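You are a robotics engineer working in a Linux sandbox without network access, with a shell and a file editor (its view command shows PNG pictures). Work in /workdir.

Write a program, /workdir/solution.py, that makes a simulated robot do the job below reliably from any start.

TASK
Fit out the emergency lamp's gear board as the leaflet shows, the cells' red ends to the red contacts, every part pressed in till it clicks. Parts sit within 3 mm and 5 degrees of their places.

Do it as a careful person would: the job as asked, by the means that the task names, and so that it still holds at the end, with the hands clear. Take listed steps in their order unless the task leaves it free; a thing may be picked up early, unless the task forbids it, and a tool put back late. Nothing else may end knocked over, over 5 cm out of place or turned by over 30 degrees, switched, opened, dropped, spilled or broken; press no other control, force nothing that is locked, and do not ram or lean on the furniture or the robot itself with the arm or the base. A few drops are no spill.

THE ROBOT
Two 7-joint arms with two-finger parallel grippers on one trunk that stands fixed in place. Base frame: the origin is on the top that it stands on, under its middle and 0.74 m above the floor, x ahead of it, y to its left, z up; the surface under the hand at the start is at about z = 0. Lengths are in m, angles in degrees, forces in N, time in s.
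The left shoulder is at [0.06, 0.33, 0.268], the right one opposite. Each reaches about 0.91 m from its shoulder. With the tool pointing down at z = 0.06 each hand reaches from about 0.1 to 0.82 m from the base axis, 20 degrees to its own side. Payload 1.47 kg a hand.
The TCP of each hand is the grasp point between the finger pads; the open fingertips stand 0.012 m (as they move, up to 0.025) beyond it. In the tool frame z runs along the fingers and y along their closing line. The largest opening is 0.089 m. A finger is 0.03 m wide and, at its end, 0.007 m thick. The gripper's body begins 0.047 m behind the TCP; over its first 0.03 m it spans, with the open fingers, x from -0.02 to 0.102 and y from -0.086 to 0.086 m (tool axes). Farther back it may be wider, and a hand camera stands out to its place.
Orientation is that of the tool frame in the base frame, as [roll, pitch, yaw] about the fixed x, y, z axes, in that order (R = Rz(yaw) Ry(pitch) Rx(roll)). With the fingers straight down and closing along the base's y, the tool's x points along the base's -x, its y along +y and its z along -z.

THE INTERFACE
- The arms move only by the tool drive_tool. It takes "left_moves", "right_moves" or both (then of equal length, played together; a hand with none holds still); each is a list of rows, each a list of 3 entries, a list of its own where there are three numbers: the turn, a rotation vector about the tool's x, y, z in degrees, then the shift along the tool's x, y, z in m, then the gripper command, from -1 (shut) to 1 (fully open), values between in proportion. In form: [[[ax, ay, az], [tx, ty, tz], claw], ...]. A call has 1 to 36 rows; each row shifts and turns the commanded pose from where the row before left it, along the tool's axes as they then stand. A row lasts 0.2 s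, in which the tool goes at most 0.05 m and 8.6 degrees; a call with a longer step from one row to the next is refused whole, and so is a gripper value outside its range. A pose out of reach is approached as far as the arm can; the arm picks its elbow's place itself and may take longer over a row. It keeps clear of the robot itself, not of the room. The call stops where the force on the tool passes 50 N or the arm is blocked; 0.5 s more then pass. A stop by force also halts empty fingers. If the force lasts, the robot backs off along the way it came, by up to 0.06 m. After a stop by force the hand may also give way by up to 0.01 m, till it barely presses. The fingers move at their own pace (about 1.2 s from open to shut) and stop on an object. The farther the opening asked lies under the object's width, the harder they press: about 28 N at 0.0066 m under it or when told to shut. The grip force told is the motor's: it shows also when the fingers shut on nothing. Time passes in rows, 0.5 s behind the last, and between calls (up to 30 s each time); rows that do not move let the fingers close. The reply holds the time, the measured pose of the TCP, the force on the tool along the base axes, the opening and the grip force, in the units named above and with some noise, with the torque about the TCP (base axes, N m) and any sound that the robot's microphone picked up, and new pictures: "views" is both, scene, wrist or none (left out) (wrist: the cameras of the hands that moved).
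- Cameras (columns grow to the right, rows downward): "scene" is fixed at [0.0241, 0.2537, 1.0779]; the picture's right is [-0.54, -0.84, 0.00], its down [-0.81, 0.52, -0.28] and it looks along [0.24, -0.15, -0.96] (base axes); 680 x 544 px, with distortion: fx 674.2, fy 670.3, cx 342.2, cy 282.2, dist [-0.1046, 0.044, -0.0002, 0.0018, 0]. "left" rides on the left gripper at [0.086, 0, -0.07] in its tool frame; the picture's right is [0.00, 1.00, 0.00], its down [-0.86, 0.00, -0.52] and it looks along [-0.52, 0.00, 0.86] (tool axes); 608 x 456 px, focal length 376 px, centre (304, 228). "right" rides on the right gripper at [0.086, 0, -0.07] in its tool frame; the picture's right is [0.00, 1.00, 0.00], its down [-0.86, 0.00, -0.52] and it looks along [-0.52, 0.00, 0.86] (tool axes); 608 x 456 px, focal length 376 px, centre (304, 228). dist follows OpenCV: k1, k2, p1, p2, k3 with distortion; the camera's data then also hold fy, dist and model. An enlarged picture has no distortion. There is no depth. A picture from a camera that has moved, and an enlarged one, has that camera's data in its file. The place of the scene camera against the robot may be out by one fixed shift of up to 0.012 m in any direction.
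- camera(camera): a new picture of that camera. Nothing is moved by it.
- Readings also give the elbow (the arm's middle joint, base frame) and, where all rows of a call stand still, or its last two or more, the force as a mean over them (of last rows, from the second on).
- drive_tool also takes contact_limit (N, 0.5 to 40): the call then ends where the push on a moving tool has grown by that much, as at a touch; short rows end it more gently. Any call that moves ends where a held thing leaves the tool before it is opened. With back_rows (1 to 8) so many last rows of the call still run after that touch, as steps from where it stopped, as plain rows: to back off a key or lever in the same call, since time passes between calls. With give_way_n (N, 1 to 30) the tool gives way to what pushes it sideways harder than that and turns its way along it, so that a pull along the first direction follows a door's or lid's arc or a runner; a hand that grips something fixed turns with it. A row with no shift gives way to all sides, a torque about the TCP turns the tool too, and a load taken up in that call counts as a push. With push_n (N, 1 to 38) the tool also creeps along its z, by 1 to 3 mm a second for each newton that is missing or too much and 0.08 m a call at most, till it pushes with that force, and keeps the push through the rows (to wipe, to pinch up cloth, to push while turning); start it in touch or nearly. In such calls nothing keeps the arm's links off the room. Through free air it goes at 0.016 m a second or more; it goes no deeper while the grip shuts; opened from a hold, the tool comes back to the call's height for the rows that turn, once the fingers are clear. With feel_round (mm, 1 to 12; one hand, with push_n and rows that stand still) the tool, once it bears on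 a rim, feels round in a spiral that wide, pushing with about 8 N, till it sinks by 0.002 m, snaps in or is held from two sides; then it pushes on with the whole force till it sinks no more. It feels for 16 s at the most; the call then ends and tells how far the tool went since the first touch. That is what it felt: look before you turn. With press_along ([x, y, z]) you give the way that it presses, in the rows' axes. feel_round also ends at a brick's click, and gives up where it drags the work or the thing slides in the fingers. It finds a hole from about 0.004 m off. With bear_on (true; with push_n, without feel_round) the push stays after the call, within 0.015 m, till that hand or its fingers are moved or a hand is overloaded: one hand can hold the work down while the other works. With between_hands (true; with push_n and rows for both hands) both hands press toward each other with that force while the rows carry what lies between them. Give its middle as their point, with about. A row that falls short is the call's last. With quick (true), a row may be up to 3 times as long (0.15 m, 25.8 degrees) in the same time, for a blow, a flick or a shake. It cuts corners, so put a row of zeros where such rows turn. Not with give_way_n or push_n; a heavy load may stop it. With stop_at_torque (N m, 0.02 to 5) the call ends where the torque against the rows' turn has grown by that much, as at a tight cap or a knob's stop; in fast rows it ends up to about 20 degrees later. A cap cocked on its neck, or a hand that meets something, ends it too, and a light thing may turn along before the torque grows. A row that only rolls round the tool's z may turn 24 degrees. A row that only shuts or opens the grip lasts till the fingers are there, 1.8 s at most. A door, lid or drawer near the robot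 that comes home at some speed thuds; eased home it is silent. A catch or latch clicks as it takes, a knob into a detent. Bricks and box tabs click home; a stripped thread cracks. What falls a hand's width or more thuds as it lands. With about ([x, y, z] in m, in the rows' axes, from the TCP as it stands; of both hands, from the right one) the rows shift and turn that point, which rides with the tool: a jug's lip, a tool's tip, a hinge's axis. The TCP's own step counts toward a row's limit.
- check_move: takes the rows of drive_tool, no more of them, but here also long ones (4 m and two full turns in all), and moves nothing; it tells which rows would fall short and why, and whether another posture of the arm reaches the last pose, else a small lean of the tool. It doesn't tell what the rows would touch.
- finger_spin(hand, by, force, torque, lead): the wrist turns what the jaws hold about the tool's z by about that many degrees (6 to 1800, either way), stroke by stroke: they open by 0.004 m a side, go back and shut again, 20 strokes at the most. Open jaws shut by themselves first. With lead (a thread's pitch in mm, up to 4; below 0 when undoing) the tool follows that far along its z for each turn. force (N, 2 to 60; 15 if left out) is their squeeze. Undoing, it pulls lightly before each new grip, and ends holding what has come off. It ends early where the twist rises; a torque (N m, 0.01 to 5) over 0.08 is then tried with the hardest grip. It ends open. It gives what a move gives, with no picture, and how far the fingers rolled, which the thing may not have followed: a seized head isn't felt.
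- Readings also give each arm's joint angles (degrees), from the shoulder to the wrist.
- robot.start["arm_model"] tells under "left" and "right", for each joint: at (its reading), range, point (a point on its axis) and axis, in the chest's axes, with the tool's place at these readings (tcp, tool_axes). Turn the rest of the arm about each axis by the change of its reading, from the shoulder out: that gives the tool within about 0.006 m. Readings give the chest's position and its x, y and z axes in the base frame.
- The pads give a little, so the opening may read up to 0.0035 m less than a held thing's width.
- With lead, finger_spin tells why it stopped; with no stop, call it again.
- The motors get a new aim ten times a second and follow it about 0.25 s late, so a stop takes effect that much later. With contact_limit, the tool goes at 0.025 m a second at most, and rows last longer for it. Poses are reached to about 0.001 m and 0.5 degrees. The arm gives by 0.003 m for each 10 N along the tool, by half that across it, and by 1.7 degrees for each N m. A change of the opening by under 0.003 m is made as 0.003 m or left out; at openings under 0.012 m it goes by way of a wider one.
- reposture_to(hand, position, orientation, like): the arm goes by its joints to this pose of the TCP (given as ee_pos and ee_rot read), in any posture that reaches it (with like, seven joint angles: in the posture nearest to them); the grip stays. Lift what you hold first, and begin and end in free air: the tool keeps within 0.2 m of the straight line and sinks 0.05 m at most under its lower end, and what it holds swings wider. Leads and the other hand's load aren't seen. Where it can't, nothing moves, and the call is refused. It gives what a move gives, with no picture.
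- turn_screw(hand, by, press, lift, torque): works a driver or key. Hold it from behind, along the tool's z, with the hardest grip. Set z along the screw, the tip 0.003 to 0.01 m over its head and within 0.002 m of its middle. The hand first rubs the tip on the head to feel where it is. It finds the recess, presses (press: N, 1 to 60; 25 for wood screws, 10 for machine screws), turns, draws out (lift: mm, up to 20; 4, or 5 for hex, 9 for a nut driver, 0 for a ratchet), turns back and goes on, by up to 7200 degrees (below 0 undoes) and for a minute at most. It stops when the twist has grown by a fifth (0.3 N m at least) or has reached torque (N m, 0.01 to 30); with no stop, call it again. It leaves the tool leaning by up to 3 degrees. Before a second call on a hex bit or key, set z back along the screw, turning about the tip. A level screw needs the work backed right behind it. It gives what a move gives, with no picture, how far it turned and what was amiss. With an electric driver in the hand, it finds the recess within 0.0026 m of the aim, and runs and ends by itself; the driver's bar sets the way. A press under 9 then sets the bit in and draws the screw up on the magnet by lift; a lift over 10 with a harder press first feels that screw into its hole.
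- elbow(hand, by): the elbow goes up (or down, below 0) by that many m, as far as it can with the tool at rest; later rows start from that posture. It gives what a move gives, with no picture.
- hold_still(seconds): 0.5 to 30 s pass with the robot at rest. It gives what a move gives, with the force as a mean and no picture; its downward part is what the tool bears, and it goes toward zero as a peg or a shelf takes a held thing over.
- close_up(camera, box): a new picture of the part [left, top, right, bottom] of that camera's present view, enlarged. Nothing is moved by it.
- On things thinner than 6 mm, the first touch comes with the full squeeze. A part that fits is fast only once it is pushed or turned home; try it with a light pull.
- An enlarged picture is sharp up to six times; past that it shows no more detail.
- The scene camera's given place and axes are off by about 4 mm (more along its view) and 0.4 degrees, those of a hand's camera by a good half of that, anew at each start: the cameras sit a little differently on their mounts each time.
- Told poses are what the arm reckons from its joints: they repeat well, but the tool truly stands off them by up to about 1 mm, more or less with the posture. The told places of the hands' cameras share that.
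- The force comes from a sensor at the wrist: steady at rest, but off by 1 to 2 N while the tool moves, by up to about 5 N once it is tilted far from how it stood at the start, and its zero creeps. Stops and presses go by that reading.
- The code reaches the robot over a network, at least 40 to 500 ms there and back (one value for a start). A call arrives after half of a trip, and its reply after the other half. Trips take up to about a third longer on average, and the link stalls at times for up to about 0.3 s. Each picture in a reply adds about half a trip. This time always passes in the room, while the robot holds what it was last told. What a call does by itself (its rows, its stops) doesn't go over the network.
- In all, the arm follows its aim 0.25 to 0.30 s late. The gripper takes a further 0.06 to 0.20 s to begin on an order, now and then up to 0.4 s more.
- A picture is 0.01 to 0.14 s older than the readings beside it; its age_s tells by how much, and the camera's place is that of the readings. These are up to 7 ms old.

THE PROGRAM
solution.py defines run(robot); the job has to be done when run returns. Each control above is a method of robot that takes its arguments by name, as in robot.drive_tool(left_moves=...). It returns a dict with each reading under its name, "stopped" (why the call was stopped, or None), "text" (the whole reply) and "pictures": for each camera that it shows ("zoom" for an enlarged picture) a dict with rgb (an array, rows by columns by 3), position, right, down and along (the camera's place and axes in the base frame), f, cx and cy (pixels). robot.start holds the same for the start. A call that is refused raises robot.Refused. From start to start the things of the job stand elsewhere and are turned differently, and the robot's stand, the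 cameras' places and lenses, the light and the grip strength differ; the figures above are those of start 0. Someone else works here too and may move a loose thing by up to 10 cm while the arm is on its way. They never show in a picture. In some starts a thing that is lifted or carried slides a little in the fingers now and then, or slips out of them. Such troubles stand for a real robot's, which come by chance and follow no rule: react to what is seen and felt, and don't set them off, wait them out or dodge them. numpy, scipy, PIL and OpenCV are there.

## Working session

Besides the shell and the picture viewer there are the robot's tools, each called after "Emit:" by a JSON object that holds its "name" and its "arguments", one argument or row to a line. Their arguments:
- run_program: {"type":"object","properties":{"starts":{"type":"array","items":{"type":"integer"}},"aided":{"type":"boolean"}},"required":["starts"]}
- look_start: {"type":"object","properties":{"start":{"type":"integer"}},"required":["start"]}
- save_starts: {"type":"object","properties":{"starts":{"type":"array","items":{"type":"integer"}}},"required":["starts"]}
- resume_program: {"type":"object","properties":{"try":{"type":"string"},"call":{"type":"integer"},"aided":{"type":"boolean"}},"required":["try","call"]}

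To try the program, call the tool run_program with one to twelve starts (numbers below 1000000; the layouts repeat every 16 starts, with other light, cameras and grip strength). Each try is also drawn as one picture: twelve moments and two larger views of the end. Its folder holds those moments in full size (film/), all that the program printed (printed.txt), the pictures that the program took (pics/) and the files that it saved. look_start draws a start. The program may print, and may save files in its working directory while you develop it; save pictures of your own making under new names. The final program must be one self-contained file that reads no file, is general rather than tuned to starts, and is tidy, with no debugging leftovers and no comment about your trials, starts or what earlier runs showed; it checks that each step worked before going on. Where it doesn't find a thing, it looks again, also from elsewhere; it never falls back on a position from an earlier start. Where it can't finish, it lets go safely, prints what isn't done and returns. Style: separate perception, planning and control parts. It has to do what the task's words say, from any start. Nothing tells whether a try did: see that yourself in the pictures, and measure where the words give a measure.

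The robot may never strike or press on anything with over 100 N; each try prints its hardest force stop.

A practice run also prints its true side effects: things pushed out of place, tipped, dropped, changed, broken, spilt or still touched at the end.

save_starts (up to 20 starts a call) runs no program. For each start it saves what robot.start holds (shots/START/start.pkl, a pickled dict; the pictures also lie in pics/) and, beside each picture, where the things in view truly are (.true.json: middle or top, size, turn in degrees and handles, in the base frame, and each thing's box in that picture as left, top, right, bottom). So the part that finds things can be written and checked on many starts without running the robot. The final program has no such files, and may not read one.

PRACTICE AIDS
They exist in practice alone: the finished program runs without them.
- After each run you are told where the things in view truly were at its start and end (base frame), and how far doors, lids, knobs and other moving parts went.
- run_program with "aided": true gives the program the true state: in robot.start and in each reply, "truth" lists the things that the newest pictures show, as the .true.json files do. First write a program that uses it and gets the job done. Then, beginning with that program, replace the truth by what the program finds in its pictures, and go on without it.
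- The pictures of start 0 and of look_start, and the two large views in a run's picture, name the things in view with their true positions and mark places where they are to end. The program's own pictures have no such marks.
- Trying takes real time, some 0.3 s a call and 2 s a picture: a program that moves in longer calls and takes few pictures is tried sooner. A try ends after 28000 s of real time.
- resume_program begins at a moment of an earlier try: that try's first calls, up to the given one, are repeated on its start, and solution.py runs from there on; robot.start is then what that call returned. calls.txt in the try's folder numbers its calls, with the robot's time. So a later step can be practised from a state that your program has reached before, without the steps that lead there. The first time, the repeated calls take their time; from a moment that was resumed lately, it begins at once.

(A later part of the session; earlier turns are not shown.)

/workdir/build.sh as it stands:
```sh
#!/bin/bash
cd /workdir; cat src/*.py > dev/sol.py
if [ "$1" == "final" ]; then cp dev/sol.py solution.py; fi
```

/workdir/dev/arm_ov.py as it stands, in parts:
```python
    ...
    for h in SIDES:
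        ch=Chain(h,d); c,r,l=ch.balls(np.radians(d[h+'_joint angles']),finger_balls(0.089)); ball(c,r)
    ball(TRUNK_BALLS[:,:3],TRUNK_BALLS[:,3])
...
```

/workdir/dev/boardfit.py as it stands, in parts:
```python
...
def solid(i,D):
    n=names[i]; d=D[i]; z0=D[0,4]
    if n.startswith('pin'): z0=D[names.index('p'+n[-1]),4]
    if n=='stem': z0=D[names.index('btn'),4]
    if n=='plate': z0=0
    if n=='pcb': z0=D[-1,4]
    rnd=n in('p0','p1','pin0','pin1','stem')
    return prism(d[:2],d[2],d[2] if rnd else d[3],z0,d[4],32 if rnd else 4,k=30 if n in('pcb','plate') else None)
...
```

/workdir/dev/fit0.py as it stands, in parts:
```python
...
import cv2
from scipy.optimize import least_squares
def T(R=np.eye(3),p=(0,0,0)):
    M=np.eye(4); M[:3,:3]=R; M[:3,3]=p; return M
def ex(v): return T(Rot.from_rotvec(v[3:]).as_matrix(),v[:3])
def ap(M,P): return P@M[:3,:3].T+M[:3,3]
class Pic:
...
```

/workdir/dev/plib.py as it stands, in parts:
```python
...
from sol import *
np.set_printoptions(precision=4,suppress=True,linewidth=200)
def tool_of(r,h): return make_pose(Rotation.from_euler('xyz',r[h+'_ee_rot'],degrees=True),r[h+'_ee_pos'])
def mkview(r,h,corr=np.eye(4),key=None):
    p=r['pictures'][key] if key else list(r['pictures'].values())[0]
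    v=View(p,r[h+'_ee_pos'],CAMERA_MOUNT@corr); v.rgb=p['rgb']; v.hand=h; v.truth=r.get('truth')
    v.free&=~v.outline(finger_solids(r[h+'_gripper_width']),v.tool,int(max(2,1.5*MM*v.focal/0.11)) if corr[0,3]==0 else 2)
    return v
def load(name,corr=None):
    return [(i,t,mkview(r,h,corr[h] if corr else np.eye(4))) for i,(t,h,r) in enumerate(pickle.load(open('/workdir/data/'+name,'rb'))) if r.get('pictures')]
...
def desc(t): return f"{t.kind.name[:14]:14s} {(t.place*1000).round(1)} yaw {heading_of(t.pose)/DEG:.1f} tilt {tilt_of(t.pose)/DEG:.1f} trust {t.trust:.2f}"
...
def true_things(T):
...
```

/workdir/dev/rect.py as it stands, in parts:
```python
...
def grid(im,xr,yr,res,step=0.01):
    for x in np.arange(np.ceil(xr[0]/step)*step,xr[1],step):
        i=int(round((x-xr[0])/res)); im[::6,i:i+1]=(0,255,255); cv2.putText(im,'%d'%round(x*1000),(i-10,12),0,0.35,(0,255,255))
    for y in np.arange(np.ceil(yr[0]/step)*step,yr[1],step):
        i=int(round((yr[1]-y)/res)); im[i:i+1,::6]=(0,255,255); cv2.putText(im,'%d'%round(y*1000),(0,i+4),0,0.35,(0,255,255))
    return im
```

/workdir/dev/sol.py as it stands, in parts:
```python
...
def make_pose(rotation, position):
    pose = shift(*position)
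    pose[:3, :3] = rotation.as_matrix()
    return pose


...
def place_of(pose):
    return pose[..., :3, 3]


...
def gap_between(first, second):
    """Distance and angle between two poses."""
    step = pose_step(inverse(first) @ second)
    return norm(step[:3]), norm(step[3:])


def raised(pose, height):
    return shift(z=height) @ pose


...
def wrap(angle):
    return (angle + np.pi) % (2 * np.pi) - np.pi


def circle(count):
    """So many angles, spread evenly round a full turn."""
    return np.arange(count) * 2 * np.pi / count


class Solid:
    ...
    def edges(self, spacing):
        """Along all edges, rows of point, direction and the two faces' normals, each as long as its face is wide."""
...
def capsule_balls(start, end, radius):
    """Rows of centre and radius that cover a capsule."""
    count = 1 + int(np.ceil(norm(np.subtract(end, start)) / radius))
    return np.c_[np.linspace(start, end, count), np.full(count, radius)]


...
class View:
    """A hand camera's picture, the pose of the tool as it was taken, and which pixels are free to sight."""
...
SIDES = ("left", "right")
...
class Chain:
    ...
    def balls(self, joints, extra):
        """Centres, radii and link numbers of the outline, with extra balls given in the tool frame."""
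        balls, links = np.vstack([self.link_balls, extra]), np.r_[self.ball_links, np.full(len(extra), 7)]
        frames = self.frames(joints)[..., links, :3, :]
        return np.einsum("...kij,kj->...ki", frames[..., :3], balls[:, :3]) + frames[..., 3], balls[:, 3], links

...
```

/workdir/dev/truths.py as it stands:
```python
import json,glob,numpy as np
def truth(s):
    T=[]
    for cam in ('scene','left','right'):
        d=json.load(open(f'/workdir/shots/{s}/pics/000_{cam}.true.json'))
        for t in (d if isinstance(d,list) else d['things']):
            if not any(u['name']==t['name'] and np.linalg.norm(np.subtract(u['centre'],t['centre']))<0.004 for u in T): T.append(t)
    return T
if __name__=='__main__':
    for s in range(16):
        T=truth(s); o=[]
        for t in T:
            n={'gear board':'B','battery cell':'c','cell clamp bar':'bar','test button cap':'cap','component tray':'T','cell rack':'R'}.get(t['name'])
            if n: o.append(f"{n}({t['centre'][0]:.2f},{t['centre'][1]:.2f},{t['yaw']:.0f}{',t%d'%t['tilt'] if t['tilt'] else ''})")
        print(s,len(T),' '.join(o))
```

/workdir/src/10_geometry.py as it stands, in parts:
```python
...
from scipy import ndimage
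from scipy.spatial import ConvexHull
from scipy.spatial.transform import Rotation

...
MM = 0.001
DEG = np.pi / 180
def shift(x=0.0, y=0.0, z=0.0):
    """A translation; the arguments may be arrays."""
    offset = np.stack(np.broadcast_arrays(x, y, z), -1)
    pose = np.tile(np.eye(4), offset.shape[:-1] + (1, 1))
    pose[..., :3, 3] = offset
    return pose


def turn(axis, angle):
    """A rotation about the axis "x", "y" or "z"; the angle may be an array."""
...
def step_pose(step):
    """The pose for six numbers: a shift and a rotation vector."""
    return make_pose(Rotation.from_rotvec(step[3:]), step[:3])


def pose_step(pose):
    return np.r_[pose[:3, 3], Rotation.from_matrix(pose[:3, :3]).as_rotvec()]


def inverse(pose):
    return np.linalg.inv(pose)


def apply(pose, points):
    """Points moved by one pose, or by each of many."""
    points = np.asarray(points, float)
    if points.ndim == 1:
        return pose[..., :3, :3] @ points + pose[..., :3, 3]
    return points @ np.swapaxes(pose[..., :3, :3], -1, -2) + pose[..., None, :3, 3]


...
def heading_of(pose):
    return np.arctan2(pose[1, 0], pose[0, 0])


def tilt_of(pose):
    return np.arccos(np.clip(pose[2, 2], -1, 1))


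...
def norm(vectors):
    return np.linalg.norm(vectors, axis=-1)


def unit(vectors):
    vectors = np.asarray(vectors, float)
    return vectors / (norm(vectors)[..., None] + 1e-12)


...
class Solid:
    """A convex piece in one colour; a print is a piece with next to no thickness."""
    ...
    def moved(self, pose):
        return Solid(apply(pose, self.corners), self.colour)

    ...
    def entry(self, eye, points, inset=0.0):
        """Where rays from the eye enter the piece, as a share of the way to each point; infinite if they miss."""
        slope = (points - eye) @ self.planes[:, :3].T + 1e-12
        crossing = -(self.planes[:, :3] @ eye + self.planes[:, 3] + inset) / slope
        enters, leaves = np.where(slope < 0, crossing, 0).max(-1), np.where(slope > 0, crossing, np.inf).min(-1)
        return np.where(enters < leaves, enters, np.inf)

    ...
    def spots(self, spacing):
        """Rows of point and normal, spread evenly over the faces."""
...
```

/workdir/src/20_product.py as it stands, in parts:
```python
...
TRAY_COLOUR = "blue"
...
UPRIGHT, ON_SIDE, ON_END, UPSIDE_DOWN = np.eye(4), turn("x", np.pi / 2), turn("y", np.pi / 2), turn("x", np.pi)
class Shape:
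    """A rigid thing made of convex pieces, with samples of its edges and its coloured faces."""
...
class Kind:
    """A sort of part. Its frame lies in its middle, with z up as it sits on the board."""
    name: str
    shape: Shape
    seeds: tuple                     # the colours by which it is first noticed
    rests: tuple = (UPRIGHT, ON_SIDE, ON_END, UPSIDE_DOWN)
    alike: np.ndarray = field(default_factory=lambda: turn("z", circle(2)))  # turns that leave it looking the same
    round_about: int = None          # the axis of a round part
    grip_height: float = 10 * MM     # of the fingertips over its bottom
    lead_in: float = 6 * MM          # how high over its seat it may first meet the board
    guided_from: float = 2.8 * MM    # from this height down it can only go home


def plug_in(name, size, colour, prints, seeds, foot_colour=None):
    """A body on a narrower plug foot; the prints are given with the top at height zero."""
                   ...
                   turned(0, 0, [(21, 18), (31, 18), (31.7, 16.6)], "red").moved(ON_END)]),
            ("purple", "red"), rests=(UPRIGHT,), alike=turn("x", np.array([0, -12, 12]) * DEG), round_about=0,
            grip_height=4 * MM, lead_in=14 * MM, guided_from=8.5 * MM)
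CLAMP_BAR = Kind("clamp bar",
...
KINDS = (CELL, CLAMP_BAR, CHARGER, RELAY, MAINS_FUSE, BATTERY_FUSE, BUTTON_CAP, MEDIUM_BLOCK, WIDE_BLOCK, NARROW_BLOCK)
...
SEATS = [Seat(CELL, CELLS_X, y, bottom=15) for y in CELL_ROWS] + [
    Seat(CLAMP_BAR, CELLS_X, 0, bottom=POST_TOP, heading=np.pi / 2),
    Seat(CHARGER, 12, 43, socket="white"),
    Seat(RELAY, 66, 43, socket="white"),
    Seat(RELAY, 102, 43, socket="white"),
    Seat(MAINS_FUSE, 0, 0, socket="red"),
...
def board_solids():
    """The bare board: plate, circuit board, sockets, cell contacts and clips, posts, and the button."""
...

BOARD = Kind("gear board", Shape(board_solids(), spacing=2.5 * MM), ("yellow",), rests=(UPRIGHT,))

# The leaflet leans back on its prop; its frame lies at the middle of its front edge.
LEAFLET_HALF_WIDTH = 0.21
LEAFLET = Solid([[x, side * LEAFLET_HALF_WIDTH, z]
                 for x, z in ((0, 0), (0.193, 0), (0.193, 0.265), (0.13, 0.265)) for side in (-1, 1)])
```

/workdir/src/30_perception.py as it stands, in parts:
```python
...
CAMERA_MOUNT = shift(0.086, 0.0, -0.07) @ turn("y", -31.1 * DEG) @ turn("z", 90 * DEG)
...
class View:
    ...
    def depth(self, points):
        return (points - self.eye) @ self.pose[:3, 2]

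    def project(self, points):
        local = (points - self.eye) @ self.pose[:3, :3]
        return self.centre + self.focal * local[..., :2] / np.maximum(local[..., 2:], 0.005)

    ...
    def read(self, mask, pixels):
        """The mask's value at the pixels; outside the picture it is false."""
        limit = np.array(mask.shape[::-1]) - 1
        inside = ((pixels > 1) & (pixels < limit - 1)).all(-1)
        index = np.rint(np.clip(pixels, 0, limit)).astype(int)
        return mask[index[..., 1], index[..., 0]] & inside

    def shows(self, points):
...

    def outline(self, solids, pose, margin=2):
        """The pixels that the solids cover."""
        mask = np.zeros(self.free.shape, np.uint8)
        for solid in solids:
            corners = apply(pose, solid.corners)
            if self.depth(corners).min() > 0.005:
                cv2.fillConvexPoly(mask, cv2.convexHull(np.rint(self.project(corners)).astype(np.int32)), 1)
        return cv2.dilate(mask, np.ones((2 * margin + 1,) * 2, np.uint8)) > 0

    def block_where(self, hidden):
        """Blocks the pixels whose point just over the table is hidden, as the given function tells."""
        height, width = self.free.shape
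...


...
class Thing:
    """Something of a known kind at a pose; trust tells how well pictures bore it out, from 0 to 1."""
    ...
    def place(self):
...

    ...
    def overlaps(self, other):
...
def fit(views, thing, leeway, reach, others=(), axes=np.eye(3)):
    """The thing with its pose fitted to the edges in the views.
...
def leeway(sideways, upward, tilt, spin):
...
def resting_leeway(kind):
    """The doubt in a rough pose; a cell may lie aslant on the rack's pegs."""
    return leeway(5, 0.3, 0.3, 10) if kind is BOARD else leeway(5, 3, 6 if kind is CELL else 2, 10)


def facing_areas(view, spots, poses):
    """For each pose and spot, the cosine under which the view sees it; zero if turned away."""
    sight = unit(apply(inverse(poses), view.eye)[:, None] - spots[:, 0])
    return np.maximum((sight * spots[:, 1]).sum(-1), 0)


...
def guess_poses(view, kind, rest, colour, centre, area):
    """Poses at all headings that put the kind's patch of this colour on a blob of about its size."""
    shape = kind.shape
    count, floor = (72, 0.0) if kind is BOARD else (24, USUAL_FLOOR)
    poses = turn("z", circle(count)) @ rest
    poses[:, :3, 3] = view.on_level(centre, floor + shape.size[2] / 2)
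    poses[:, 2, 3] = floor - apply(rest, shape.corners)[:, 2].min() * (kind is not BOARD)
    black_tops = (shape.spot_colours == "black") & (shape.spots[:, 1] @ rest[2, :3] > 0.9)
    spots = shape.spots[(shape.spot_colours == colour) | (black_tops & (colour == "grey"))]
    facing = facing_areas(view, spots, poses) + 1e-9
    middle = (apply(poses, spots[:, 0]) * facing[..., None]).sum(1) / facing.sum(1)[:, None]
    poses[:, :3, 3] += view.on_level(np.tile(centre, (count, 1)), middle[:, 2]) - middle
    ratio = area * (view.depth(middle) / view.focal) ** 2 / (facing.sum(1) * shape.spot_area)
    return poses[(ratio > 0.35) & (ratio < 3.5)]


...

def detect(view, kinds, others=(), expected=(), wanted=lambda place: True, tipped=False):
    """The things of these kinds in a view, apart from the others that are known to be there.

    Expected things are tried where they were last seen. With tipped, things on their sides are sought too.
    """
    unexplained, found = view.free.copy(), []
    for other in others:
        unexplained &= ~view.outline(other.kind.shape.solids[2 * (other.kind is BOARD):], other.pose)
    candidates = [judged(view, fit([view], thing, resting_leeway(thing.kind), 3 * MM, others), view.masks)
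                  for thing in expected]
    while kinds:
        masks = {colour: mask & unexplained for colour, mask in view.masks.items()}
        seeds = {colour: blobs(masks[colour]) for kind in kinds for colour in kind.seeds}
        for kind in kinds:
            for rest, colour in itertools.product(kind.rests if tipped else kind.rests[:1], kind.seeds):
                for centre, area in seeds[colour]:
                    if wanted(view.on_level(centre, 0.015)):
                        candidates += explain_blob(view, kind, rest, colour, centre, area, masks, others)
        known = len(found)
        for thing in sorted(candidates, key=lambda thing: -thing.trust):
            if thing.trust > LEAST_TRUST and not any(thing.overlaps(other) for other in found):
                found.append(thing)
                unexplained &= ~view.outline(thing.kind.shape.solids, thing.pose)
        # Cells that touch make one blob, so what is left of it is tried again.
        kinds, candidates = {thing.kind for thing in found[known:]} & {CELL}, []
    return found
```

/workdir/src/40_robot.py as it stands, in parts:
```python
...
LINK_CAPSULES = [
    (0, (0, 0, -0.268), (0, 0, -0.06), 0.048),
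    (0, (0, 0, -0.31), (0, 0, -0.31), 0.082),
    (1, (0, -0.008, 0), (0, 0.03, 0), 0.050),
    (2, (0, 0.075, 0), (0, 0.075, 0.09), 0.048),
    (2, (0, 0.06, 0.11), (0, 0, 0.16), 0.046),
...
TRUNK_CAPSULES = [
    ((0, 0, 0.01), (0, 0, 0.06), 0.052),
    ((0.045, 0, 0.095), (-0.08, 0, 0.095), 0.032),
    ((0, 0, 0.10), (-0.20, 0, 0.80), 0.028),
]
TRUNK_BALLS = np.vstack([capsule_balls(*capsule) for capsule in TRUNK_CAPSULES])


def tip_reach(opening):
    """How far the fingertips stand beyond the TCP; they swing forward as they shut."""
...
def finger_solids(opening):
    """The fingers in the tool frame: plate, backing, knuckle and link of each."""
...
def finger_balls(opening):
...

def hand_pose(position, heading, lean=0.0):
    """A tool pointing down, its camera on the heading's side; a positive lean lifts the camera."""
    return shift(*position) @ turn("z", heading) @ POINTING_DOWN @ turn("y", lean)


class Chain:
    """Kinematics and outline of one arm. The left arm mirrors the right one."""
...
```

```bash
cd /workdir && cat runs/011_start14/solution.py; grep -n -o "heard[^,}]*" runs/012_start14/printed.txt; cat runs/009_start14/printed.txt | sed 's/q \[[^]]*\]//' | grep -E "^(touch|push|press|grip|close)" | cut -c1-170 | head -n 60
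```

```text
import sys; sys.path.insert(0,'/workdir/dev')
from xlib import *
Z=[[0,0,0],[0,0,0],-1]
def run(robot):
    h='right' if robot.start['time_s']>140 else 'left'
    def do(tag,rows,**kw):
        r=robot.drive_tool(**{h+'_moves':rows},**kw)
        print(tag,kw,r['time_s'],r[h+'_ee_pos'],r[h+'_ee_rot'],r[h+'_contact_force'],r['stopped'],{k:v for k,v in r.items() if not k.startswith(('left','right','chest','text','pictures','truth','time_s','stopped'))})
        return r
    do('still',[Z]*2)
    r=do('feel',[Z]*3,push_n=12,feel_round=3)
    r=do('still',[Z]*2)
    u=np.array(r[h+'_ee_pos'])-SH(h); u[2]=0; u/=np.linalg.norm(u)
    for k in range(8):
        p,R=pose(r,h); F=np.array(r[h+'_contact_force']); F[2]=0
        d=np.array([0,0,-0.003])-0.0012*u+F/5000
        r=do('push',[[[0,0,0],R.inv().apply(d).tolist(),-1]]+[Z]*2)
        if r[h+'_contact_force'][2]>32: break
2:heard': 'snap'
grip left 6.4 [0.4697, 0.2275, 0.098] [-180.0, 0.1, 168.0] F [-0.1, 0.7, 0.3] w 0.034 0.1  None {"left joints allow a turn about the tool's z of": [40.0, -350.0]}
grip left 13.7 [0.4697, 0.2274, 0.0282] [-179.7, -0.4, 168.0] F [-0.3, 0.6, 0.3] w 0.0181 27.7  None {"left joints allow a turn about the tool's z of": [40.0, -360.0]}
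touch left 30.3 [0.3879, 0.1068, 0.049] [179.9, 0.3, 83.7] F [-0.2, 0.1, -1.0] w 0.0181 28.0  stopped in row 7 (left hand): the force on the tool changed by as much as wa
touch >> ["left joints allow a turn about the tool's z of: [300.0, -50.0]", "stopped in row 7 (left hand): the force on the tool changed by as much as was asked; the comm
push left 33.0 [0.3878, 0.1068, 0.049] [179.9, 0.3, 83.7] F [-1.8, 1.2, 3.0] w 0.0181 27.6  None {"left joints allow a turn about the tool's z of": [300.0, -50.0]}
push >> ["left joints allow a turn about the tool's z of: [300.0, -50.0]"]
push left 34.7 [0.3879, 0.1068, 0.0485] [179.9, 0.3, 83.7] F [-3.5, 2.4, 6.9] w 0.0181 28.5  None {"left joints allow a turn about the tool's z of": [300.0, -60.0]}
push >> ["left joints allow a turn about the tool's z of: [300.0, -60.0]"]
push left 36.4 [0.388, 0.1068, 0.048] [179.9, 0.3, 83.7] F [-5.0, 3.4, 9.9] w 0.0181 27.9  None {"left joints allow a turn about the tool's z of": [340.0, -60.0]}
push >> ["left joints allow a turn about the tool's z of: [340.0, -60.0]"]
push left 38.0 [0.388, 0.1066, 0.0445] [179.9, 0.3, 83.7] F [-4.0, 2.8, 8.1] w 0.0181 27.7  None {"left joints allow a turn about the tool's z of": [340.0, -60.0]}
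push >> ["left joints allow a turn about the tool's z of: [340.0, -60.0]"]
push left 39.7 [0.3881, 0.1066, 0.043] [179.9, 0.3, 83.7] F [-4.3, 3.1, 10.4] w 0.0181 27.7  None {"left joints allow a turn about the tool's z of": [340.0, -60.0], 'hear
push >> ["left joints allow a turn about the tool's z of: [340.0, -60.0]", 'heard: snap']
grip left 43.0 [0.3881, 0.1066, 0.0431] [179.9, 0.2, 84.0] F [-0.4, 0.3, 0.4] w 0.0248 0.1  None {"left joints allow a turn about the tool's z of": [340.0, -60.0]}
grip left 49.2 [0.4707, 0.3397, 0.0969] [-180.0, -0.2, 177.0] F [0.1, 0.3, 0.0] w 0.0315 0.1  None {"left joints allow a turn about the tool's z of": [350.0, 0.0]}
grip left 56.5 [0.4714, 0.3398, 0.0275] [-179.5, -0.1, 177.1] F [-0.3, 0.4, -0.2] w 0.016 27.3  None {"left joints allow a turn about the tool's z of": [350.0, -40.0]}
touch left 74.0 [0.3881, 0.1063, 0.0624] [-179.9, 0.0, 174.1] F [0.3, 0.7, 1.3] w 0.016 27.6  stopped in row 9 (left hand): the force on the tool changed by as much as wa
touch >> ["left joints allow a turn about the tool's z of: [20.0, -330.0]", "stopped in row 9 (left hand): the force on the tool changed by as much as was asked; the comm
push left 76.7 [0.3882, 0.1061, 0.0624] [-179.9, 0.1, 174.0] F [-0.9, 2.1, 5.4] w 0.016 28.2  None {"left joints allow a turn about the tool's z of": [20.0, -330.0]}
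push >> ["left joints allow a turn about the tool's z of: [20.0, -330.0]"]
push left 78.3 [0.3882, 0.106, 0.0623] [-179.9, 0.3, 173.9] F [-0.8, 2.2, 8.7] w 0.016 27.9  None {"left joints allow a turn about the tool's z of": [20.0, -330.0]}
push >> ["left joints allow a turn about the tool's z of: [20.0, -330.0]"]
push left 80.0 [0.3884, 0.1059, 0.0622] [-179.8, 0.3, 173.9] F [-1.8, 3.4, 13.3] w 0.016 28.0  None {"left joints allow a turn about the tool's z of": [20.0, -330.0]}
push >> ["left joints allow a turn about the tool's z of: [20.0, -330.0]"]
push left 81.7 [0.3885, 0.1063, 0.0611] [-179.8, 0.1, 173.9] F [-3.6, 5.2, 16.4] w 0.016 27.6  None {"left joints allow a turn about the tool's z of": [20.0, -330.0], 'he
push >> ["left joints allow a turn about the tool's z of: [20.0, -330.0]", 'heard: snap']
push left 83.4 [0.3885, 0.1063, 0.0611] [-179.9, 0.1, 174.0] F [-5.9, 7.6, 21.5] w 0.016 28.4  None {"left joints allow a turn about the tool's z of": [20.0, -330.0]}
push >> ["left joints allow a turn about the tool's z of: [20.0, -330.0]"]
grip left 87.1 [0.3883, 0.1063, 0.0609] [-179.9, 0.1, 174.0] F [0.1, 0.7, 0.1] w 0.0229 0.0  None {"left joints allow a turn about the tool's z of": [20.0, -330.0]}
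grip left 97.6 [0.3055, 0.4332, 0.0991] [179.9, 0.1, 179.8] F [-0.5, 0.5, 0.2] w 0.0319 0.1  None {"left joints allow a turn about the tool's z of": [360.0, -60.0]}
grip left 104.9 [0.3055, 0.4331, 0.029] [179.9, 0.3, -179.7] F [-0.3, 0.6, 0.1] w 0.0155 28.1  None {"left joints allow a turn about the tool's z of": [360.0, -20.0]}
touch left 121.6 [0.3708, -0.0665, 0.0533] [-179.9, 0.0, 174.1] F [-0.4, 0.7, 1.1] w 0.0155 27.7  stopped in row 8 (left hand): the force on the tool changed by as much a
touch >> ["left joints allow a turn about the tool's z of: [80.0, -350.0]", "stopped in row 8 (left hand): the force on the tool changed by as much as was asked; the comm
push left 124.4 [0.3705, -0.0666, 0.0531] [-179.9, 0.0, 174.1] F [-0.5, 1.1, 4.3] w 0.0155 27.6  None {"left joints allow a turn about the tool's z of": [80.0, -350.0]}
push >> ["left joints allow a turn about the tool's z of: [80.0, -350.0]"]
push left 126.1 [0.3709, -0.067, 0.053] [-179.8, 0.1, 174.1] F [-0.6, 0.7, 7.3] w 0.0155 27.5  None {"left joints allow a turn about the tool's z of": [80.0, -350.0]}
push >> ["left joints allow a turn about the tool's z of: [80.0, -350.0]"]
push left 127.8 [0.3714, -0.0678, 0.0532] [-179.7, 0.2, 174.1] F [-0.2, 1.1, 10.7] w 0.0155 28.0  None {"left joints allow a turn about the tool's z of": [80.0, -350.0]}
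push >> ["left joints allow a turn about the tool's z of: [80.0, -350.0]"]
push left 129.5 [0.3717, -0.0685, 0.053] [-179.8, 0.4, 174.1] F [-0.6, 0.8, 13.4] w 0.0155 28.1  None {"left joints allow a turn about the tool's z of": [80.0, -350.0]}
push >> ["left joints allow a turn about the tool's z of: [80.0, -350.0]"]
push left 131.2 [0.3729, -0.069, 0.0524] [-179.8, 0.5, 174.1] F [0.1, 1.3, 14.3] w 0.0155 27.8  None {"left joints allow a turn about the tool's z of": [80.0, -350.0]}
push >> ["left joints allow a turn about the tool's z of: [80.0, -350.0]"]
grip left 135.4 [0.3722, -0.0685, 0.0526] [-179.8, 0.4, 174.1] F [-0.5, 0.6, 0.6] w 0.0229 0.0  None {"left joints allow a turn about the tool's z of": [80.0, -350.0]}
grip right 147.9 [0.3939, -0.3116, 0.1101] [-180.0, -0.2, -91.9] F [0.1, -0.1, 0.3] w 0.0403 0.1  None {"right joints allow a turn about the tool's z of": [90.0, -320.0]}
grip right 155.2 [0.3945, -0.3117, 0.04] [-179.8, -0.2, -92.4] F [0.2, -0.4, 0.2] w 0.0239 27.5  None {"right joints allow a turn about the tool's z of": [80.0, -270.0]}
touch right 168.4 [0.4212, 0.0143, 0.0514] [-180.0, 0.2, -96.0] F [-0.5, 0.7, -0.6] w 0.0239 28.1  stopped in row 8 (right hand): the force on the tool changed by as much
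touch >> ["right joints allow a turn about the tool's z of: [70.0, -350.0]", "stopped in row 8 (right hand): the force on the tool changed by as much as was asked; the co
push right 171.2 [0.4211, 0.0145, 0.0503] [-180.0, 0.1, -96.0] F [-0.5, 0.6, -0.4] w 0.0239 27.8  None {"right joints allow a turn about the tool's z of": [70.0, -350.0]}
push >> ["right joints allow a turn about the tool's z of: [70.0, -350.0]"]
push right 172.8 [0.4214, 0.0144, 0.0485] [-180.0, 0.2, -96.0] F [-1.1, 2.0, 1.1] w 0.0239 27.7  None {"right joints allow a turn about the tool's z of": [70.0, -350.0]}
push >> ["right joints allow a turn about the tool's z of: [70.0, -350.0]"]
push right 174.5 [0.4214, 0.0146, 0.0483] [-179.9, 0.0, -96.1] F [-2.1, 0.0, 4.3] w 0.0239 27.8  None {"right joints allow a turn about the tool's z of": [70.0, -350.0]}
push >> ["right joints allow a turn about the tool's z of: [70.0, -350.0]"]
push right 176.2 [0.4215, 0.0147, 0.0483] [180.0, 0.1, -96.1] F [-4.2, -0.4, 8.5] w 0.0239 28.0  None {"right joints allow a turn about the tool's z of": [70.0, -350.0]}
push >> ["right joints allow a turn about the tool's z of: [70.0, -350.0]"]
push right 177.8 [0.4215, 0.0148, 0.0482] [180.0, 0.1, -96.1] F [-5.6, -2.0, 12.5] w 0.0239 27.8  None {"right joints allow a turn about the tool's z of": [70.0, -350.0]}
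push >> ["right joints allow a turn about the tool's z of: [70.0, -350.0]"]
grip right 181.6 [0.4214, 0.0145, 0.0483] [180.0, 0.1, -96.1] F [-0.2, -0.4, 0.1] w 0.0309 0.1  None {"right joints allow a turn about the tool's z of": [70.0, -350.0]}
```

```bash
cd /workdir && python3 - <<'E'
p='src/10_geometry.py'
s=open(p).read()
s=s.replace('''from scipy.spatial import ConvexHull
''','''from scipy.optimize import least_squares
from scipy.sparse.csgraph import dijkstra
from scipy.spatial import ConvexHull
from scipy.spatial.distance import cdist
''')
open(p,'w').write(s)

p='src/20_product.py'
s=open(p).read()
s=s.replace('''    guided_from: float = 2.8 * MM    # from this height down it can only go home
''','''    guided_from: float = 2.8 * MM    # from this height down it can only go home
    let_go_at: float = 0.0           # how high over its seat the fingers have to leave it
    is_board: bool = False
''')
s=s.replace('''alike=turn("x", np.array([0, -12, 12]) * DEG), round_about=0,
            grip_height=4 * MM, lead_in=14 * MM, guided_from=8.5 * MM)''','''alike=UPRIGHT[None], round_about=0,
            grip_height=5.5 * MM, lead_in=14 * MM, guided_from=8.5 * MM, let_go_at=5.5 * MM)''')
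s=s.replace('''BOARD = Kind("gear board", Shape(board_solids(), spacing=2.5 * MM), ("yellow",), rests=(UPRIGHT,))
''','''@lru_cache(maxsize=2)
def board_after(steps):
    """The board with the parts of so many steps on it."""
    parts = [solid.moved(seat.pose) for seat in SEATS[:steps] for solid in seat.kind.shape.solids]
    return Kind("gear board", Shape(board_solids() + parts, spacing=2.5 * MM), ("yellow",), rests=(UPRIGHT,),
                is_board=True)

''')
open(p,'w').write(s)

p='src/30_perception.py'
s=open(p).read()
s=s.replace('kind is not BOARD','not kind.is_board').replace('other.kind is BOARD','other.kind.is_board').replace('kind is BOARD','kind.is_board')
s=s.replace("2 * (other.kind.is_board):","2 * other.kind.is_board:")
s=s.replace('''    def outline(self, solids''','''    def share_shown(self, thing):
        """The share of the thing that lies in the free part of the picture."""
        return self.shows(apply(thing.pose, thing.kind.shape.spots[:, 0])).mean()

    def outline(self, solids''')
s=s.replace('''def facing_areas(''','''def calibrated_mount(views, board):
    """The camera's true place on the tool, from views of the board from several sides."""
    in_camera = [inverse(view.pose) @ fit([view], board, leeway(4, 4, 1, 1), 4 * MM).pose for view in views]

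    def errors(values):
        mount = CAMERA_MOUNT @ step_pose(values[:6])
        into_board = inverse(board.pose @ step_pose(values[6:]))
        misses = [pose_step(into_board @ view.tool @ mount @ seen) / leeway(0.4, 0.5, 0.15, 0.1)
                  for view, seen in zip(views, in_camera)]
        return np.concatenate(misses + [values / np.r_[leeway(2.5, 2.5, 0.3, 0.3), leeway(20, 0.2, 0.1, 10)]])

    return CAMERA_MOUNT @ step_pose(least_squares(errors, np.zeros(12), x_scale=MM, loss="soft_l1").x[:6])


def facing_areas(''')
open(p,'w').write(s)
p='dev/plib.py'
s=open(p).read()
s=s.replace("np.set_printoptions","BOARD=board_after(0)\nnp.set_printoptions",1)
open(p,'w').write(s)
E
./build.sh; cd dev; cat > t7.py <<'E'
from plib import *
from calib import calibrate
import itertools
for name in ('board4.pkl','tray6.pkl','he14.pkl'):
    V=[(i,t,v) for i,t,v in load(name) if v.focal<400]
    for h in SIDES:
        W=[];B=None
        for i,t,v in V:
            if v.hand!=h: continue
            b=detect(v,(BOARD,))
            if b and v.share_shown(b[0])>0.7: W.append(v); B=b[0]
        if len(W)<3: continue
        print(name,h,len(W),[round(heading_of(v.tool)/DEG) for v in W],[round(180-tilt_of(v.tool)/DEG) for v in W])
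        B=Thing(BOARD,shift(*B.place[:2])@turn('z',heading_of(B.pose)))
        for S in [W]+[list(c) for c in itertools.combinations(W,3)][::max(1,len(W)**3//30)]:
            t0=time.time(); m=calibrated_mount(S,B); d=pose_step(inverse(CAMERA_MOUNT)@m)
            tcp=apply(CAMERA_MOUNT@inverse(m),[0,0,0.02])-[0,0,0.02]
            print('  ',len(S),[round(heading_of(v.tool)/DEG) for v in S][:3],(d[:3]/MM).round(2),(d[3:]/DEG).round(2),'tcp',(tcp/MM).round(2),round(time.time()-t0,2))
E
python3 t7.py
```

```text
board4.pkl left 11 [180, 180, -135, -90, -90, -45, 0, 0, 45, 90, 90] [0, 30, 0, 0, 30, 0, 0, 30, 0, 0, 15]
   11 [180, 180, -135] [1.28 0.57 2.97] [ 0.17 -0.18  0.2 ] tcp [ 1.75 -0.81 -2.51] 1.22
   3 [180, 180, -135] [1.32 0.56 2.82] [ 0.2  -0.14  0.12] tcp [ 1.62 -0.97 -2.42] 0.32
   3 [180, 90, 90] [0.67 0.79 3.08] [ 0.21 -0.03 -0.02] tcp [ 1.95 -0.61 -2.53] 0.35
   3 [-135, -90, -45] [0.69 0.11 3.09] [ 0.1  -0.06  0.08] tcp [ 1.53 -0.53 -2.74] 0.35
   3 [-90, -45, 45] [0.96 0.09 2.96] [ 0.1  -0.09  0.02] tcp [ 1.45 -0.76 -2.63] 0.38
tray6.pkl right 3 [10, 130, -110] [0, 0, 0]
   3 [10, 130, -110] [-1.42  0.19 -0.19] [-0.05 -0.05  0.02] tcp [0.14 1.54 0.33] 0.37
   3 [10, 130, -110] [-1.42  0.19 -0.19] [-0.05 -0.05  0.02] tcp [0.14 1.54 0.33] 0.39Traceback (most recent call last):
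  File "/workdir/dev/t7.py", line 5, in <module>
    V=[(i,t,v) for i,t,v in load(name) if v.focal<400]
                            ~~~~^^^^^^
  File "/workdir/dev/plib.py", line 13, in load
    return [(i,t,mkview(r,h,corr[h] if corr else np.eye(4))) for i,(t,h,r) in enumerate(pickle.load(open('/workdir/data/'+name,'rb'))) if r.get('pictures')]
                                                                   ^^^^^^^
ValueError: too many values to unpack (expected 3)
```

```bash
cd /workdir && cat > src/35_bench.py <<'E'
# =============================================================================
# Perception: what is known of the bench
# =============================================================================

MAP_STEP, MAP_CORNER = 5 * MM, np.array([-0.1, -0.8])
MAP = np.stack(np.meshgrid(np.arange(200), np.arange(340), 0, indexing="ij"), -1)[:, :, 0] * MAP_STEP
MAP[..., :2] += MAP_CORNER
WORK_AREA = np.array([[-0.03, -0.62], [0.66, 0.72]])
SEARCH_GRID = MAP[::5, ::5].reshape(-1, 3)
SHARP_RANGE = 0.42  # the farthest distance at which small parts can be told apart

# Until the leaflet has been seen, all the room in which it may stand is kept clear.
LEAFLET_ZONE = Solid(apply(shift(0.44), LEAFLET.corners * [1.3, 1.7, 1]))


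def map_values(grid, points):
    index = np.rint((points[..., :2] - MAP_CORNER) / MAP_STEP).astype(int).clip(0, np.array(grid.shape) - 1)
    return grid[index[..., 0], index[..., 1]]


def large_patches(mask, least):
    _, labels, stats, _ = cv2.connectedComponentsWithStats(mask.astype(np.uint8), connectivity=4)
    return mask & (stats[:, cv2.CC_STAT_AREA] > least)[labels]


def behind_balls(balls, eye, points):
    """Which points have a ball between them and the eye."""
    rays, centres = unit(points - eye), balls[:, :3] - eye
    along = (rays @ centres.T).clip(0, norm(points - eye)[:, None])
    return (norm(centres) ** 2 - 2 * along * (rays @ centres.T) + along ** 2 < balls[:, 3] ** 2).any(1)


def locate_leaflet(table, pale):
    """The leaflet, if the maps show a pale strip of its width with table before and beside it."""
    def strip(depths, sides):
        return np.array([[x, y * LEAFLET_HALF_WIDTH, 0] for x in depths for y in sides])

    across, ends = np.linspace(-0.975, 0.975, 14), (0.01, 0.025, 0.04)
    x, y, heading = np.meshgrid(np.arange(0.38, 0.6, MAP_STEP), np.arange(-0.25, 0.25, MAP_STEP), np.arange(-10, 11, 2))
    poses = shift(x.ravel(), y.ravel()) @ turn("z", heading.ravel() * DEG)
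    inside = map_values(pale & ~table, apply(poses, strip((0.006, 0.025), across))).mean(1)
    poses, inside = poses[inside > 0.7], inside[inside > 0.7]
    before, left, right = (map_values(table, apply(poses, points)).mean(1)
                           for points in (strip([-0.005], across), strip(ends, [1.03]), strip(ends, [-1.03])))
    scores = (4 * inside + 2 * before + left + right) * (before > 0.4) * (left > 0.3) * (right > 0.3)
    return LEAFLET.moved(poses[scores.argmax()]) if scores.any() else None


class Bench:
    """The board, the loose parts, the leaflet and the walls, as the views so far have shown them."""

    def __init__(self):
        self.steps_done = 0
        self.board, self.loose, self.leaflet = None, [], LEAFLET_ZONE
        self.astray = set()                              # kinds of which one may lie on its side
        self.walls = np.array([0.65, 0.50])              # the room is free at least up to this x and y
        self.table, self.pale, self.bare = np.zeros((3, *MAP.shape[:2]), bool)
        self.unsearched = np.ones(len(SEARCH_GRID))

    @property
    def leaflet_seen(self):
        return self.leaflet is not LEAFLET_ZONE

    def parts(self, kind):
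        return [thing for thing in self.loose if thing.kind is kind]

    def may_lie_at(self, points):
        """Where a thing can lie at all."""
        inside = ((points[..., :2] > WORK_AREA[0]) & (points[..., :2] < WORK_AREA[1])).all(-1)
        return inside & (self.leaflet.distance(points + [0, 0, 0.02]) > 0)

    def take_in(self, view, robot_balls, held=()):
        """Brings everything up to date with a whole picture. Tells whether it showed the board."""
        view.block_where(lambda eye, points: behind_balls(robot_balls, eye, points))
        if not self.leaflet_seen:
            self._chart(view)
            self.leaflet = locate_leaflet(self.table, self.pale) or LEAFLET_ZONE
        view.block_where(lambda eye, points: self.leaflet.entry(eye, points, inset=-6 * MM) < 1)
        self._chart(view)
        board_shown = self._track_board(view, held)
        if not held:
            self._track_parts(view)
            self._mark_searched(view)
        return board_shown

    def _chart(self, view):
        pixels, near = view.project(MAP), norm(MAP - view.eye) < 0.6
        green, tray = (view.read(large_patches(view.masks[colour] & view.free, 12000), pixels) & near
                       for colour in ("green", TRAY_COLOUR))
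        self.bare = np.where(view.read(view.free, pixels) & near, green, self.bare)
        self.table |= green | tray
        self.pale |= view.read(view.masks["white"] & view.free, pixels) & near
        for axis in (0, 1):
            spanned = np.flatnonzero(self.table.sum(1 - axis) > 20)
            self.walls[axis] = np.max(MAP_CORNER[axis] + spanned * MAP_STEP, initial=self.walls[axis])

    def _track_board(self, view, held):
        if self.board:
            if view.share_shown(self.board) < 0.4:
                return False
            board = fit([view], self.board, leeway(2, 0.3, 0.2, 1), 4 * MM, held)
            if board.trust > 0.65:
                self.board = board
                return True
            self.search_again(self.board.place)
        found = detect(view, (board_after(self.steps_done),), held, wanted=self.may_lie_at)
        self.board = found[0] if found and found[0].trust > 0.5 else None
        if self.board:
            self.loose = [thing for thing in self.loose if self.board.distance(thing.place) > 25 * MM]
        return self.board is not None

    def _track_parts(self, view):
        def well_shown(thing):
            return view.share_shown(thing) > 0.9 and view.depth(thing.place) < SHARP_RANGE

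        board = [self.board] if self.board else []
        kinds = [kind for kind in KINDS if any(seat.kind is kind for seat in SEATS[self.steps_done:])]
        expected = [thing for thing in self.loose if well_shown(thing)]
        for thing in expected:
            thing.trust /= 2
        for thing in detect(view, kinds, board, expected, self.may_lie_at, self.astray):
            rivals = [other for other in self.loose + board if thing.overlaps(other)]
            if not rivals or well_shown(thing) and self.board not in rivals:
                self.loose = [other for other in self.loose if other not in rivals] + [thing]
        self.loose = [thing for thing in self.loose if thing.trust > 0.3 and self.may_lie_at(thing.place)]

    def _mark_searched(self, view):
        pixels, near = view.project(SEARCH_GRID), view.depth(SEARCH_GRID) < SHARP_RANGE
        inner = cv2.erode(view.free.astype(np.uint8), np.ones((41, 41), np.uint8), borderValue=0) > 0
        self.unsearched[view.read(np.ones_like(view.free), pixels) & near] *= 0.6
        self.unsearched[view.read(inner, pixels) & near] *= 0.05

    def search_again(self, place):
        """Makes the whole bench worth another look, most of all round this place."""
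        self.unsearched = 0.3 + 5 * np.exp(-(norm(SEARCH_GRID - place) / 0.13) ** 2)

    def give_up(self, thing):
        """Notes that a part is no longer where it was."""
        self.loose = [other for other in self.loose if other is not thing]
        self.astray.add(thing.kind)
        self.search_again(thing.place)

    def note_step_done(self):
        self.steps_done += 1
        self.board = replace(self.board, kind=board_after(self.steps_done))

    def distance(self, points, ignored=()):
        """The least distance from any of the points to the things on the bench."""
        middle = points.mean(0)
        reach = norm(points - middle).max() + 30 * MM
        things = [thing for thing in [self.board] + self.loose if thing and thing not in ignored
                  and norm(thing.place - middle) < reach + thing.kind.shape.radius]
        return min([thing.distance(points).min() for thing in things], default=30 * MM)

    def free_spots(self, near, radius):
        """A few places with bare table all round them, the nearest first."""
        room = ndimage.distance_transform_edt(self.bare, MAP_STEP)
        spots = SEARCH_GRID[(map_values(room, SEARCH_GRID) > radius) & (np.abs(SEARCH_GRID[:, 0] - 0.3) < 0.17)]
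        spots = [spot for spot in spots if self.may_lie_at(spot) and self.distance(spot[None] + [0, 0, 5 * MM]) > 29 * MM]
        chosen = []
        for spot in sorted(spots, key=lambda spot: norm(spot - near) - 2 * min(map_values(room, spot), 0.09)):
            if len(chosen) < 4 and all(norm(spot - other) > 0.07 for other in chosen):
                chosen.append(spot)
        return chosen


E
python3 - <<'E'
p='/workdir/src/30_perception.py'
s=open(p).read()
s=s.replace("wanted=lambda place: True, tipped=False):","wanted=lambda place: True, tipped=()):")
s=s.replace("With tipped, things on their sides are sought too.","The tipped kinds are also sought on their sides.")
s=s.replace("kind.rests if tipped else","kind.rests if kind in tipped else")
if not s.endswith('\n\n\n'): s=s.rstrip('\n')+'\n\n\n'
open(p,'w').write(s)
E
tail -c 300 src/20_product.py | cat -A | tail -4; tail -c 100 src/10_geometry.py | cat -A | tail -3
```

```text
LEAFLET = Solid([[x, side * LEAFLET_HALF_WIDTH, z]$
                 for x, z in ((0, 0), (0.193, 0), (0.193, 0.265), (0.13, 0.265)) for side in (-1, 1)])$
$
$
    return np.c_[np.linspace(start, end, count), np.full(count, radius)]$
$
$
```

```bash
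cd /workdir && cat > src/45_planner.py <<'E'
FULL_OPENING = 0.0888
RELEASE_GAP = 5 * MM
CARRY_HEIGHT = 0.068   # of the lowest point of the hand and its load
TRANSIT_FLOOR = 0.050  # nothing on the bench is higher
LEANS = np.arange(-30, 61, 15) * DEG


class Setback(Exception):
    """A step went wrong in a way that another try may put right."""


@dataclass(eq=False)
class Grasp:
    thing: Thing
    hold: np.ndarray  # the tool's pose in the part's frame
    width: float
    cost: float

    @property
    def pose(self):
        return self.thing.pose @ self.hold


@dataclass(eq=False)
class Transfer:
    """How an arm takes a part to a goal, with the postures from which it goes down at either end."""
    arm: "Arm"
    grasp: Grasp
    opening: float
    goal: np.ndarray
    over_part: np.ndarray
    over_goal: np.ndarray
    cost: float
    to_seat: bool = False


@lru_cache(maxsize=64)
def finger_points(opening):
    solids = finger_solids(opening)
    return np.vstack([np.r_[solid.corners, solid.edges(4 * MM)[:, 0], solid.spots(6 * MM)[:, 0]] for solid in solids[:3] + solids[4:7]])


def bearing_points(kind, axis):
    """The points of a part on which pads that close along this axis can bear."""
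    body = kind.shape.solids[0].corners
    on_line = kind.round_about not in (None, axis)
    return np.array(list(itertools.product(*(
        [0.0] if k == axis or on_line and k != kind.round_about
        else np.arange(body[:, k].min() + 1 * MM, body[:, k].max(), (1 if on_line else 2) * MM) for k in range(3)))))


def lean_of(tool):
    return np.arctan2(tool[2, 0], -tool[2, 2])


def levelled(thing):
    """A round part that lies on its side, rolled so that one of its axes is level."""
    axis = thing.kind.round_about
    if axis is None or abs(thing.pose[2, axis]) > 0.7:
        return thing.pose
    return thing.pose @ turn("xyz"[axis], np.arctan2(-thing.pose[2, (axis + 1) % 3], thing.pose[2, (axis + 2) % 3]))


def grasps_of(thing):
    """The ways to pinch a part from above, with the fingertips clear of what it stands on."""
    kind, size = thing.kind, thing.kind.shape.size
    roll = inverse(thing.pose) @ levelled(thing)
    upward = (thing.pose @ roll)[2, :3]
    top = np.abs(upward).argmax()
    up = np.eye(3)[top] * np.sign(upward[top])
    depth = size[top] / 2 - (kind.grip_height if up[2] > 0 else 2.5 * MM)
    spins = turn("z", np.array([0, 30, 60]) * DEG) if kind.round_about == top else [roll]
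    for axis in (k for k in range(3) if k != top and size[k] < 0.07):
        points, tip = bearing_points(kind, axis), tip_reach(size[axis])
        for closing, lean, offset in itertools.product(np.outer((1, -1), np.eye(3)[axis]), LEANS, np.linspace(-13, 13, 9)):
            ahead = np.cross(up, closing)
            hold = make_pose(Rotation.from_matrix(np.transpose([ahead, closing, -up])),
                             ahead * offset * MM + up * (FINGER_WIDTH / 2 * abs(np.sin(lean)) - depth))
            hold = hold @ turn("y", lean) @ shift(z=-tip)
            x, _, z = apply(inverse(hold), points).T
            borne = ((np.abs(x) < FINGER_WIDTH / 2) & (z < tip - 1.5 * MM)).sum()
            if borne >= 8:
                awkward = axis != 1 and kind.round_about != top
                cost = abs(lean) / (15 * DEG) + abs(offset) / 10 + 12 / min(borne, 24) + 2 * awkward
                yield from (Grasp(thing, spin @ hold, size[axis], cost) for spin in spins)


def load_balls(load):
    """Balls round a part that is given in the tool frame."""
    size = load.kind.shape.size
    radius = norm(np.sort(size)[:2]) / 2
    end = np.eye(3)[size.argmax()] * max(size.max() / 2 - 0.6 * radius, 0)
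    return capsule_balls(apply(load.pose, end), apply(load.pose, -end), radius)


def hand_balls(opening, load=None):
    return np.vstack([finger_balls(opening), load_balls(load)]) if load else finger_balls(opening)


def at_carry_height(tool, opening, load=None):
    points = np.vstack([finger_points(opening)] + ([apply(load.pose, load.kind.shape.corners)] if load else []))
    return raised(tool, CARRY_HEIGHT - apply(tool, points)[:, 2].min())


def looking_at(target, distance, heading, lean):
    """The tool pose from which the camera has the target a little above the middle of its picture."""
    tool = hand_pose((0, 0, 0), heading, lean)
    return shift(*(target - apply(tool @ CAMERA_MOUNT, unit([0, -0.1, 1]) * distance))) @ tool


def discomfort(joints):
    """How far postures are from those that the arm keeps to by itself."""
    bent = np.abs(joints) / DEG
    return bent[:, 2] / 200 + bent[:, 4] / 60 + np.maximum(bent[:, 6] - 135, 0) / 30


def joint_travel(first, second):
    return norm((first - second) * [1, 1, 0.7, 1, 0.5, 0.5, 0.3])


class Planner:
    """Chooses grasps, postures, viewpoints and routes that keep clear of the room and of the robot."""

    def __init__(self, bench, arms, scene_camera):
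        self.bench, self.arms = bench, arms
        self.fixed_balls = np.vstack([TRUNK_BALLS, np.r_[scene_camera, 0.09]])
        self.random = np.random.default_rng(0)
        self.failed_grasps = []
        self.parked = {}
        for arm in arms:
            outward = np.sign(arm.chain.shoulder[1])
            joints = arm.chain.postures(hand_pose(arm.chain.shoulder + [0.22, 0.04 * outward, 0.12], 0.0))
            self.parked[arm] = joints[discomfort(joints).argmin()]

    def other(self, arm):
        return self.arms[1 - self.arms.index(arm)]

    def robot_balls(self, looking):
        """All of the robot that can get in the way of this arm's camera."""
        rows = [TRUNK_BALLS]
        for arm in self.arms:
            centres, radii, links = arm.chain.balls(arm.joints, finger_balls(arm.width))
            rows.append(np.c_[centres, radii][(links < 6) | (arm is not looking)])
        return np.vstack(rows)

    def room(self, arm, joints, extra, hand_floor=TRANSIT_FLOOR, other_joints=None):
        """For each posture, the room to spare at the walls, the bench, the leaflet, the rest, and the arm itself."""
        centres, radii, links = arm.chain.balls(joints, extra)
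        other = self.other(arm)
        other_balls = other.chain.balls(self.parked[other] if other_joints is None else other_joints,
                                        finger_balls(FULL_OPENING))
        obstacles = np.vstack([self.fixed_balls, np.c_[other_balls[0], other_balls[1] + 0.015]])
        moving = centres[:, links > 1]
        apart = cdist(moving.reshape(-1, 3), obstacles[:, :3]) - obstacles[:, 3]
        gaps = np.array([(self.bench.walls - moving[..., :2]).min(-1) - 0.03,
                         moving[..., 2] - np.where(links[links > 1] < 7, TRANSIT_FLOOR, hand_floor),
                         self.bench.leaflet.distance(moving) - 0.012,
                         apart.min(1).reshape(moving.shape[:2]) - 0.01]) - radii[links > 1]
        first, second = np.nonzero(links[:, None] - links > np.where(links[:, None] == 7, 1, 2))
        itself = norm(centres[:, first] - centres[:, second]) - radii[first] - radii[second] - 0.005
        return np.c_[gaps.min(-1).T, itself.min(-1)]

    def posture(self, arm, tool, extra, down_to=None):
        """The best posture for a pose and its cost, or None; the arm must be free to go straight down to another."""
        joints = arm.chain.postures(tool)
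        lower = joints if down_to is None else arm.chain.postures(down_to)
        lower = lower[np.abs(lower[:, 6]) < 163 * DEG]
        if not len(joints) or not len(lower):
            return None
        lower = lower[discomfort(lower).argsort()[:48:2]]
        apart = cdist(lower, joints)
        joints, cost = joints[apart.argmin(1)], discomfort(lower)
        for count in (1, len(joints)):
            room = self.room(arm, joints[:count], extra)[:, [0, 2, 3, 4]].min(1)
            low_room = self.room(arm, lower[:count], extra, hand_floor=TRANSIT_FLOOR if down_to is None else -1.0)
            room = np.where(low_room[:, 1] > 0, np.minimum(room, low_room[:, [0, 2, 3, 4]].min(1)), -1)
            if room[0] > 0.025:
                break
        cost = np.where((room > 0) & (apart.min(1)[:count] < 0.8), cost[:count] + np.maximum(0.025 - room, 0) * 60, np.inf)
        return (joints[cost.argmin()], cost.min()) if np.isfinite(cost.min()) else None

    def hand_fits(self, tool, opening, ignored=()):
        """Whether the hand at this pose keeps off the table and the things on it."""
        tips, body = apply(tool, finger_points(opening)), apply(tool, HAND_BALLS[:, :3])
        if tips[:, 2].min() < 1 * MM or (body[:, 2] - HAND_BALLS[:, 3]).min() < 14 * MM:
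            return False
        low = body[:, 2] - HAND_BALLS[:, 3] < TRANSIT_FLOOR
        return (self.bench.distance(tips, ignored) > 1.2 * MM
                and all(self.bench.distance(centre[None], ignored, radius) > radius
                        for centre, radius in zip(body[low], HAND_BALLS[low, 3])))

    def work_posture(self, arm, tool, opening, load=None):
        """The posture at carry height from which the arm goes down to this pose, and its cost, or None."""
        return self.posture(arm, at_carry_height(tool, opening, load), hand_balls(opening, load), down_to=tool)

    def transfer(self, seat, things, arms):
        """The best way to bring one of these parts to its seat, or failing that to a better place for a new grasp."""
        grasps = [grasp for thing in things for grasp in grasps_of(thing)]
        for grasp in grasps:
            grasp.cost += 2 * (1 - grasp.thing.trust) + 3 * sum(
                np.all(np.less(gap_between(grasp.pose, pose), (5 * MM, 10 * DEG))) for pose in self.failed_grasps)
        goals = raised(self.bench.board.pose @ seat.pose, seat.kind.let_go_at) @ seat.kind.alike
        direct = [(grasp.cost, grasp, goals) for grasp in grasps if tilt_of(levelled(grasp.thing)) < 35 * DEG]
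        for jostling in (False, True):
            best = self._best_transfer(direct, arms, jostling)
            if best:
                return replace(best, to_seat=True)
            best = self._best_transfer(list(self._staging_options(grasps, goals[0])), arms, jostling)
            if best:
                return best
        raise Setback(f"no grasp reaches the {seat.kind.name}")

    def _staging_options(self, grasps, seat_pose):
        """Ways to set a part down on bare table, turned toward upright; it may topple the last few degrees."""
        kind = grasps[0].thing.kind
        spots = self.bench.free_spots(grasps[0].thing.place, kind.shape.radius + 25 * MM)
        turns = (0, 60, -60, 90, -90) if kind.round_about == 2 else (0, 78, -78, 90, -90)
        for grasp, degrees in itertools.product(grasps if spots else (), turns):
            lean = lean_of(grasp.pose @ turn("y", 0.0))
            flat = np.round(lean / (15 * DEG)) * 15 * DEG
            if not LEANS[0] - DEG < flat + degrees * DEG < LEANS[-1] + 4 * DEG:
                continue
            resting = hand_pose((0, 0, 0), 0.0, flat + np.sign(degrees) * np.pi / 2) @ inverse(grasp.hold)
            tool = hand_pose((0, 0, 0), 0.0, flat + degrees * DEG)
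            bottom = apply(tool @ inverse(grasp.hold), kind.shape.corners)[:, 2].min()
            lowest = min(bottom, apply(tool, finger_points(grasp.width))[:, 2].min() - 2 * MM)
            cost = (grasp.cost + (bottom - lowest) / (2 * MM) + (-abs(degrees) % 90) / 15
                    + 8 * np.round(tilt_of(resting) / (np.pi / 2)))
            for heading in circle(12):
                goal = shift(z=-lowest) @ turn("z", heading) @ tool @ inverse(grasp.hold)
                askew = min(abs(wrap(heading + heading_of(resting @ alike) - heading_of(seat_pose))) for alike in kind.alike[:2])
                yield cost + askew, grasp, shift(*np.transpose(spots)) @ goal

    def _best_transfer(self, options, arms, jostling):
        """Among the cheapest workable options of (cost, grasp, goals), the one that suits an arm best."""
        known = {}

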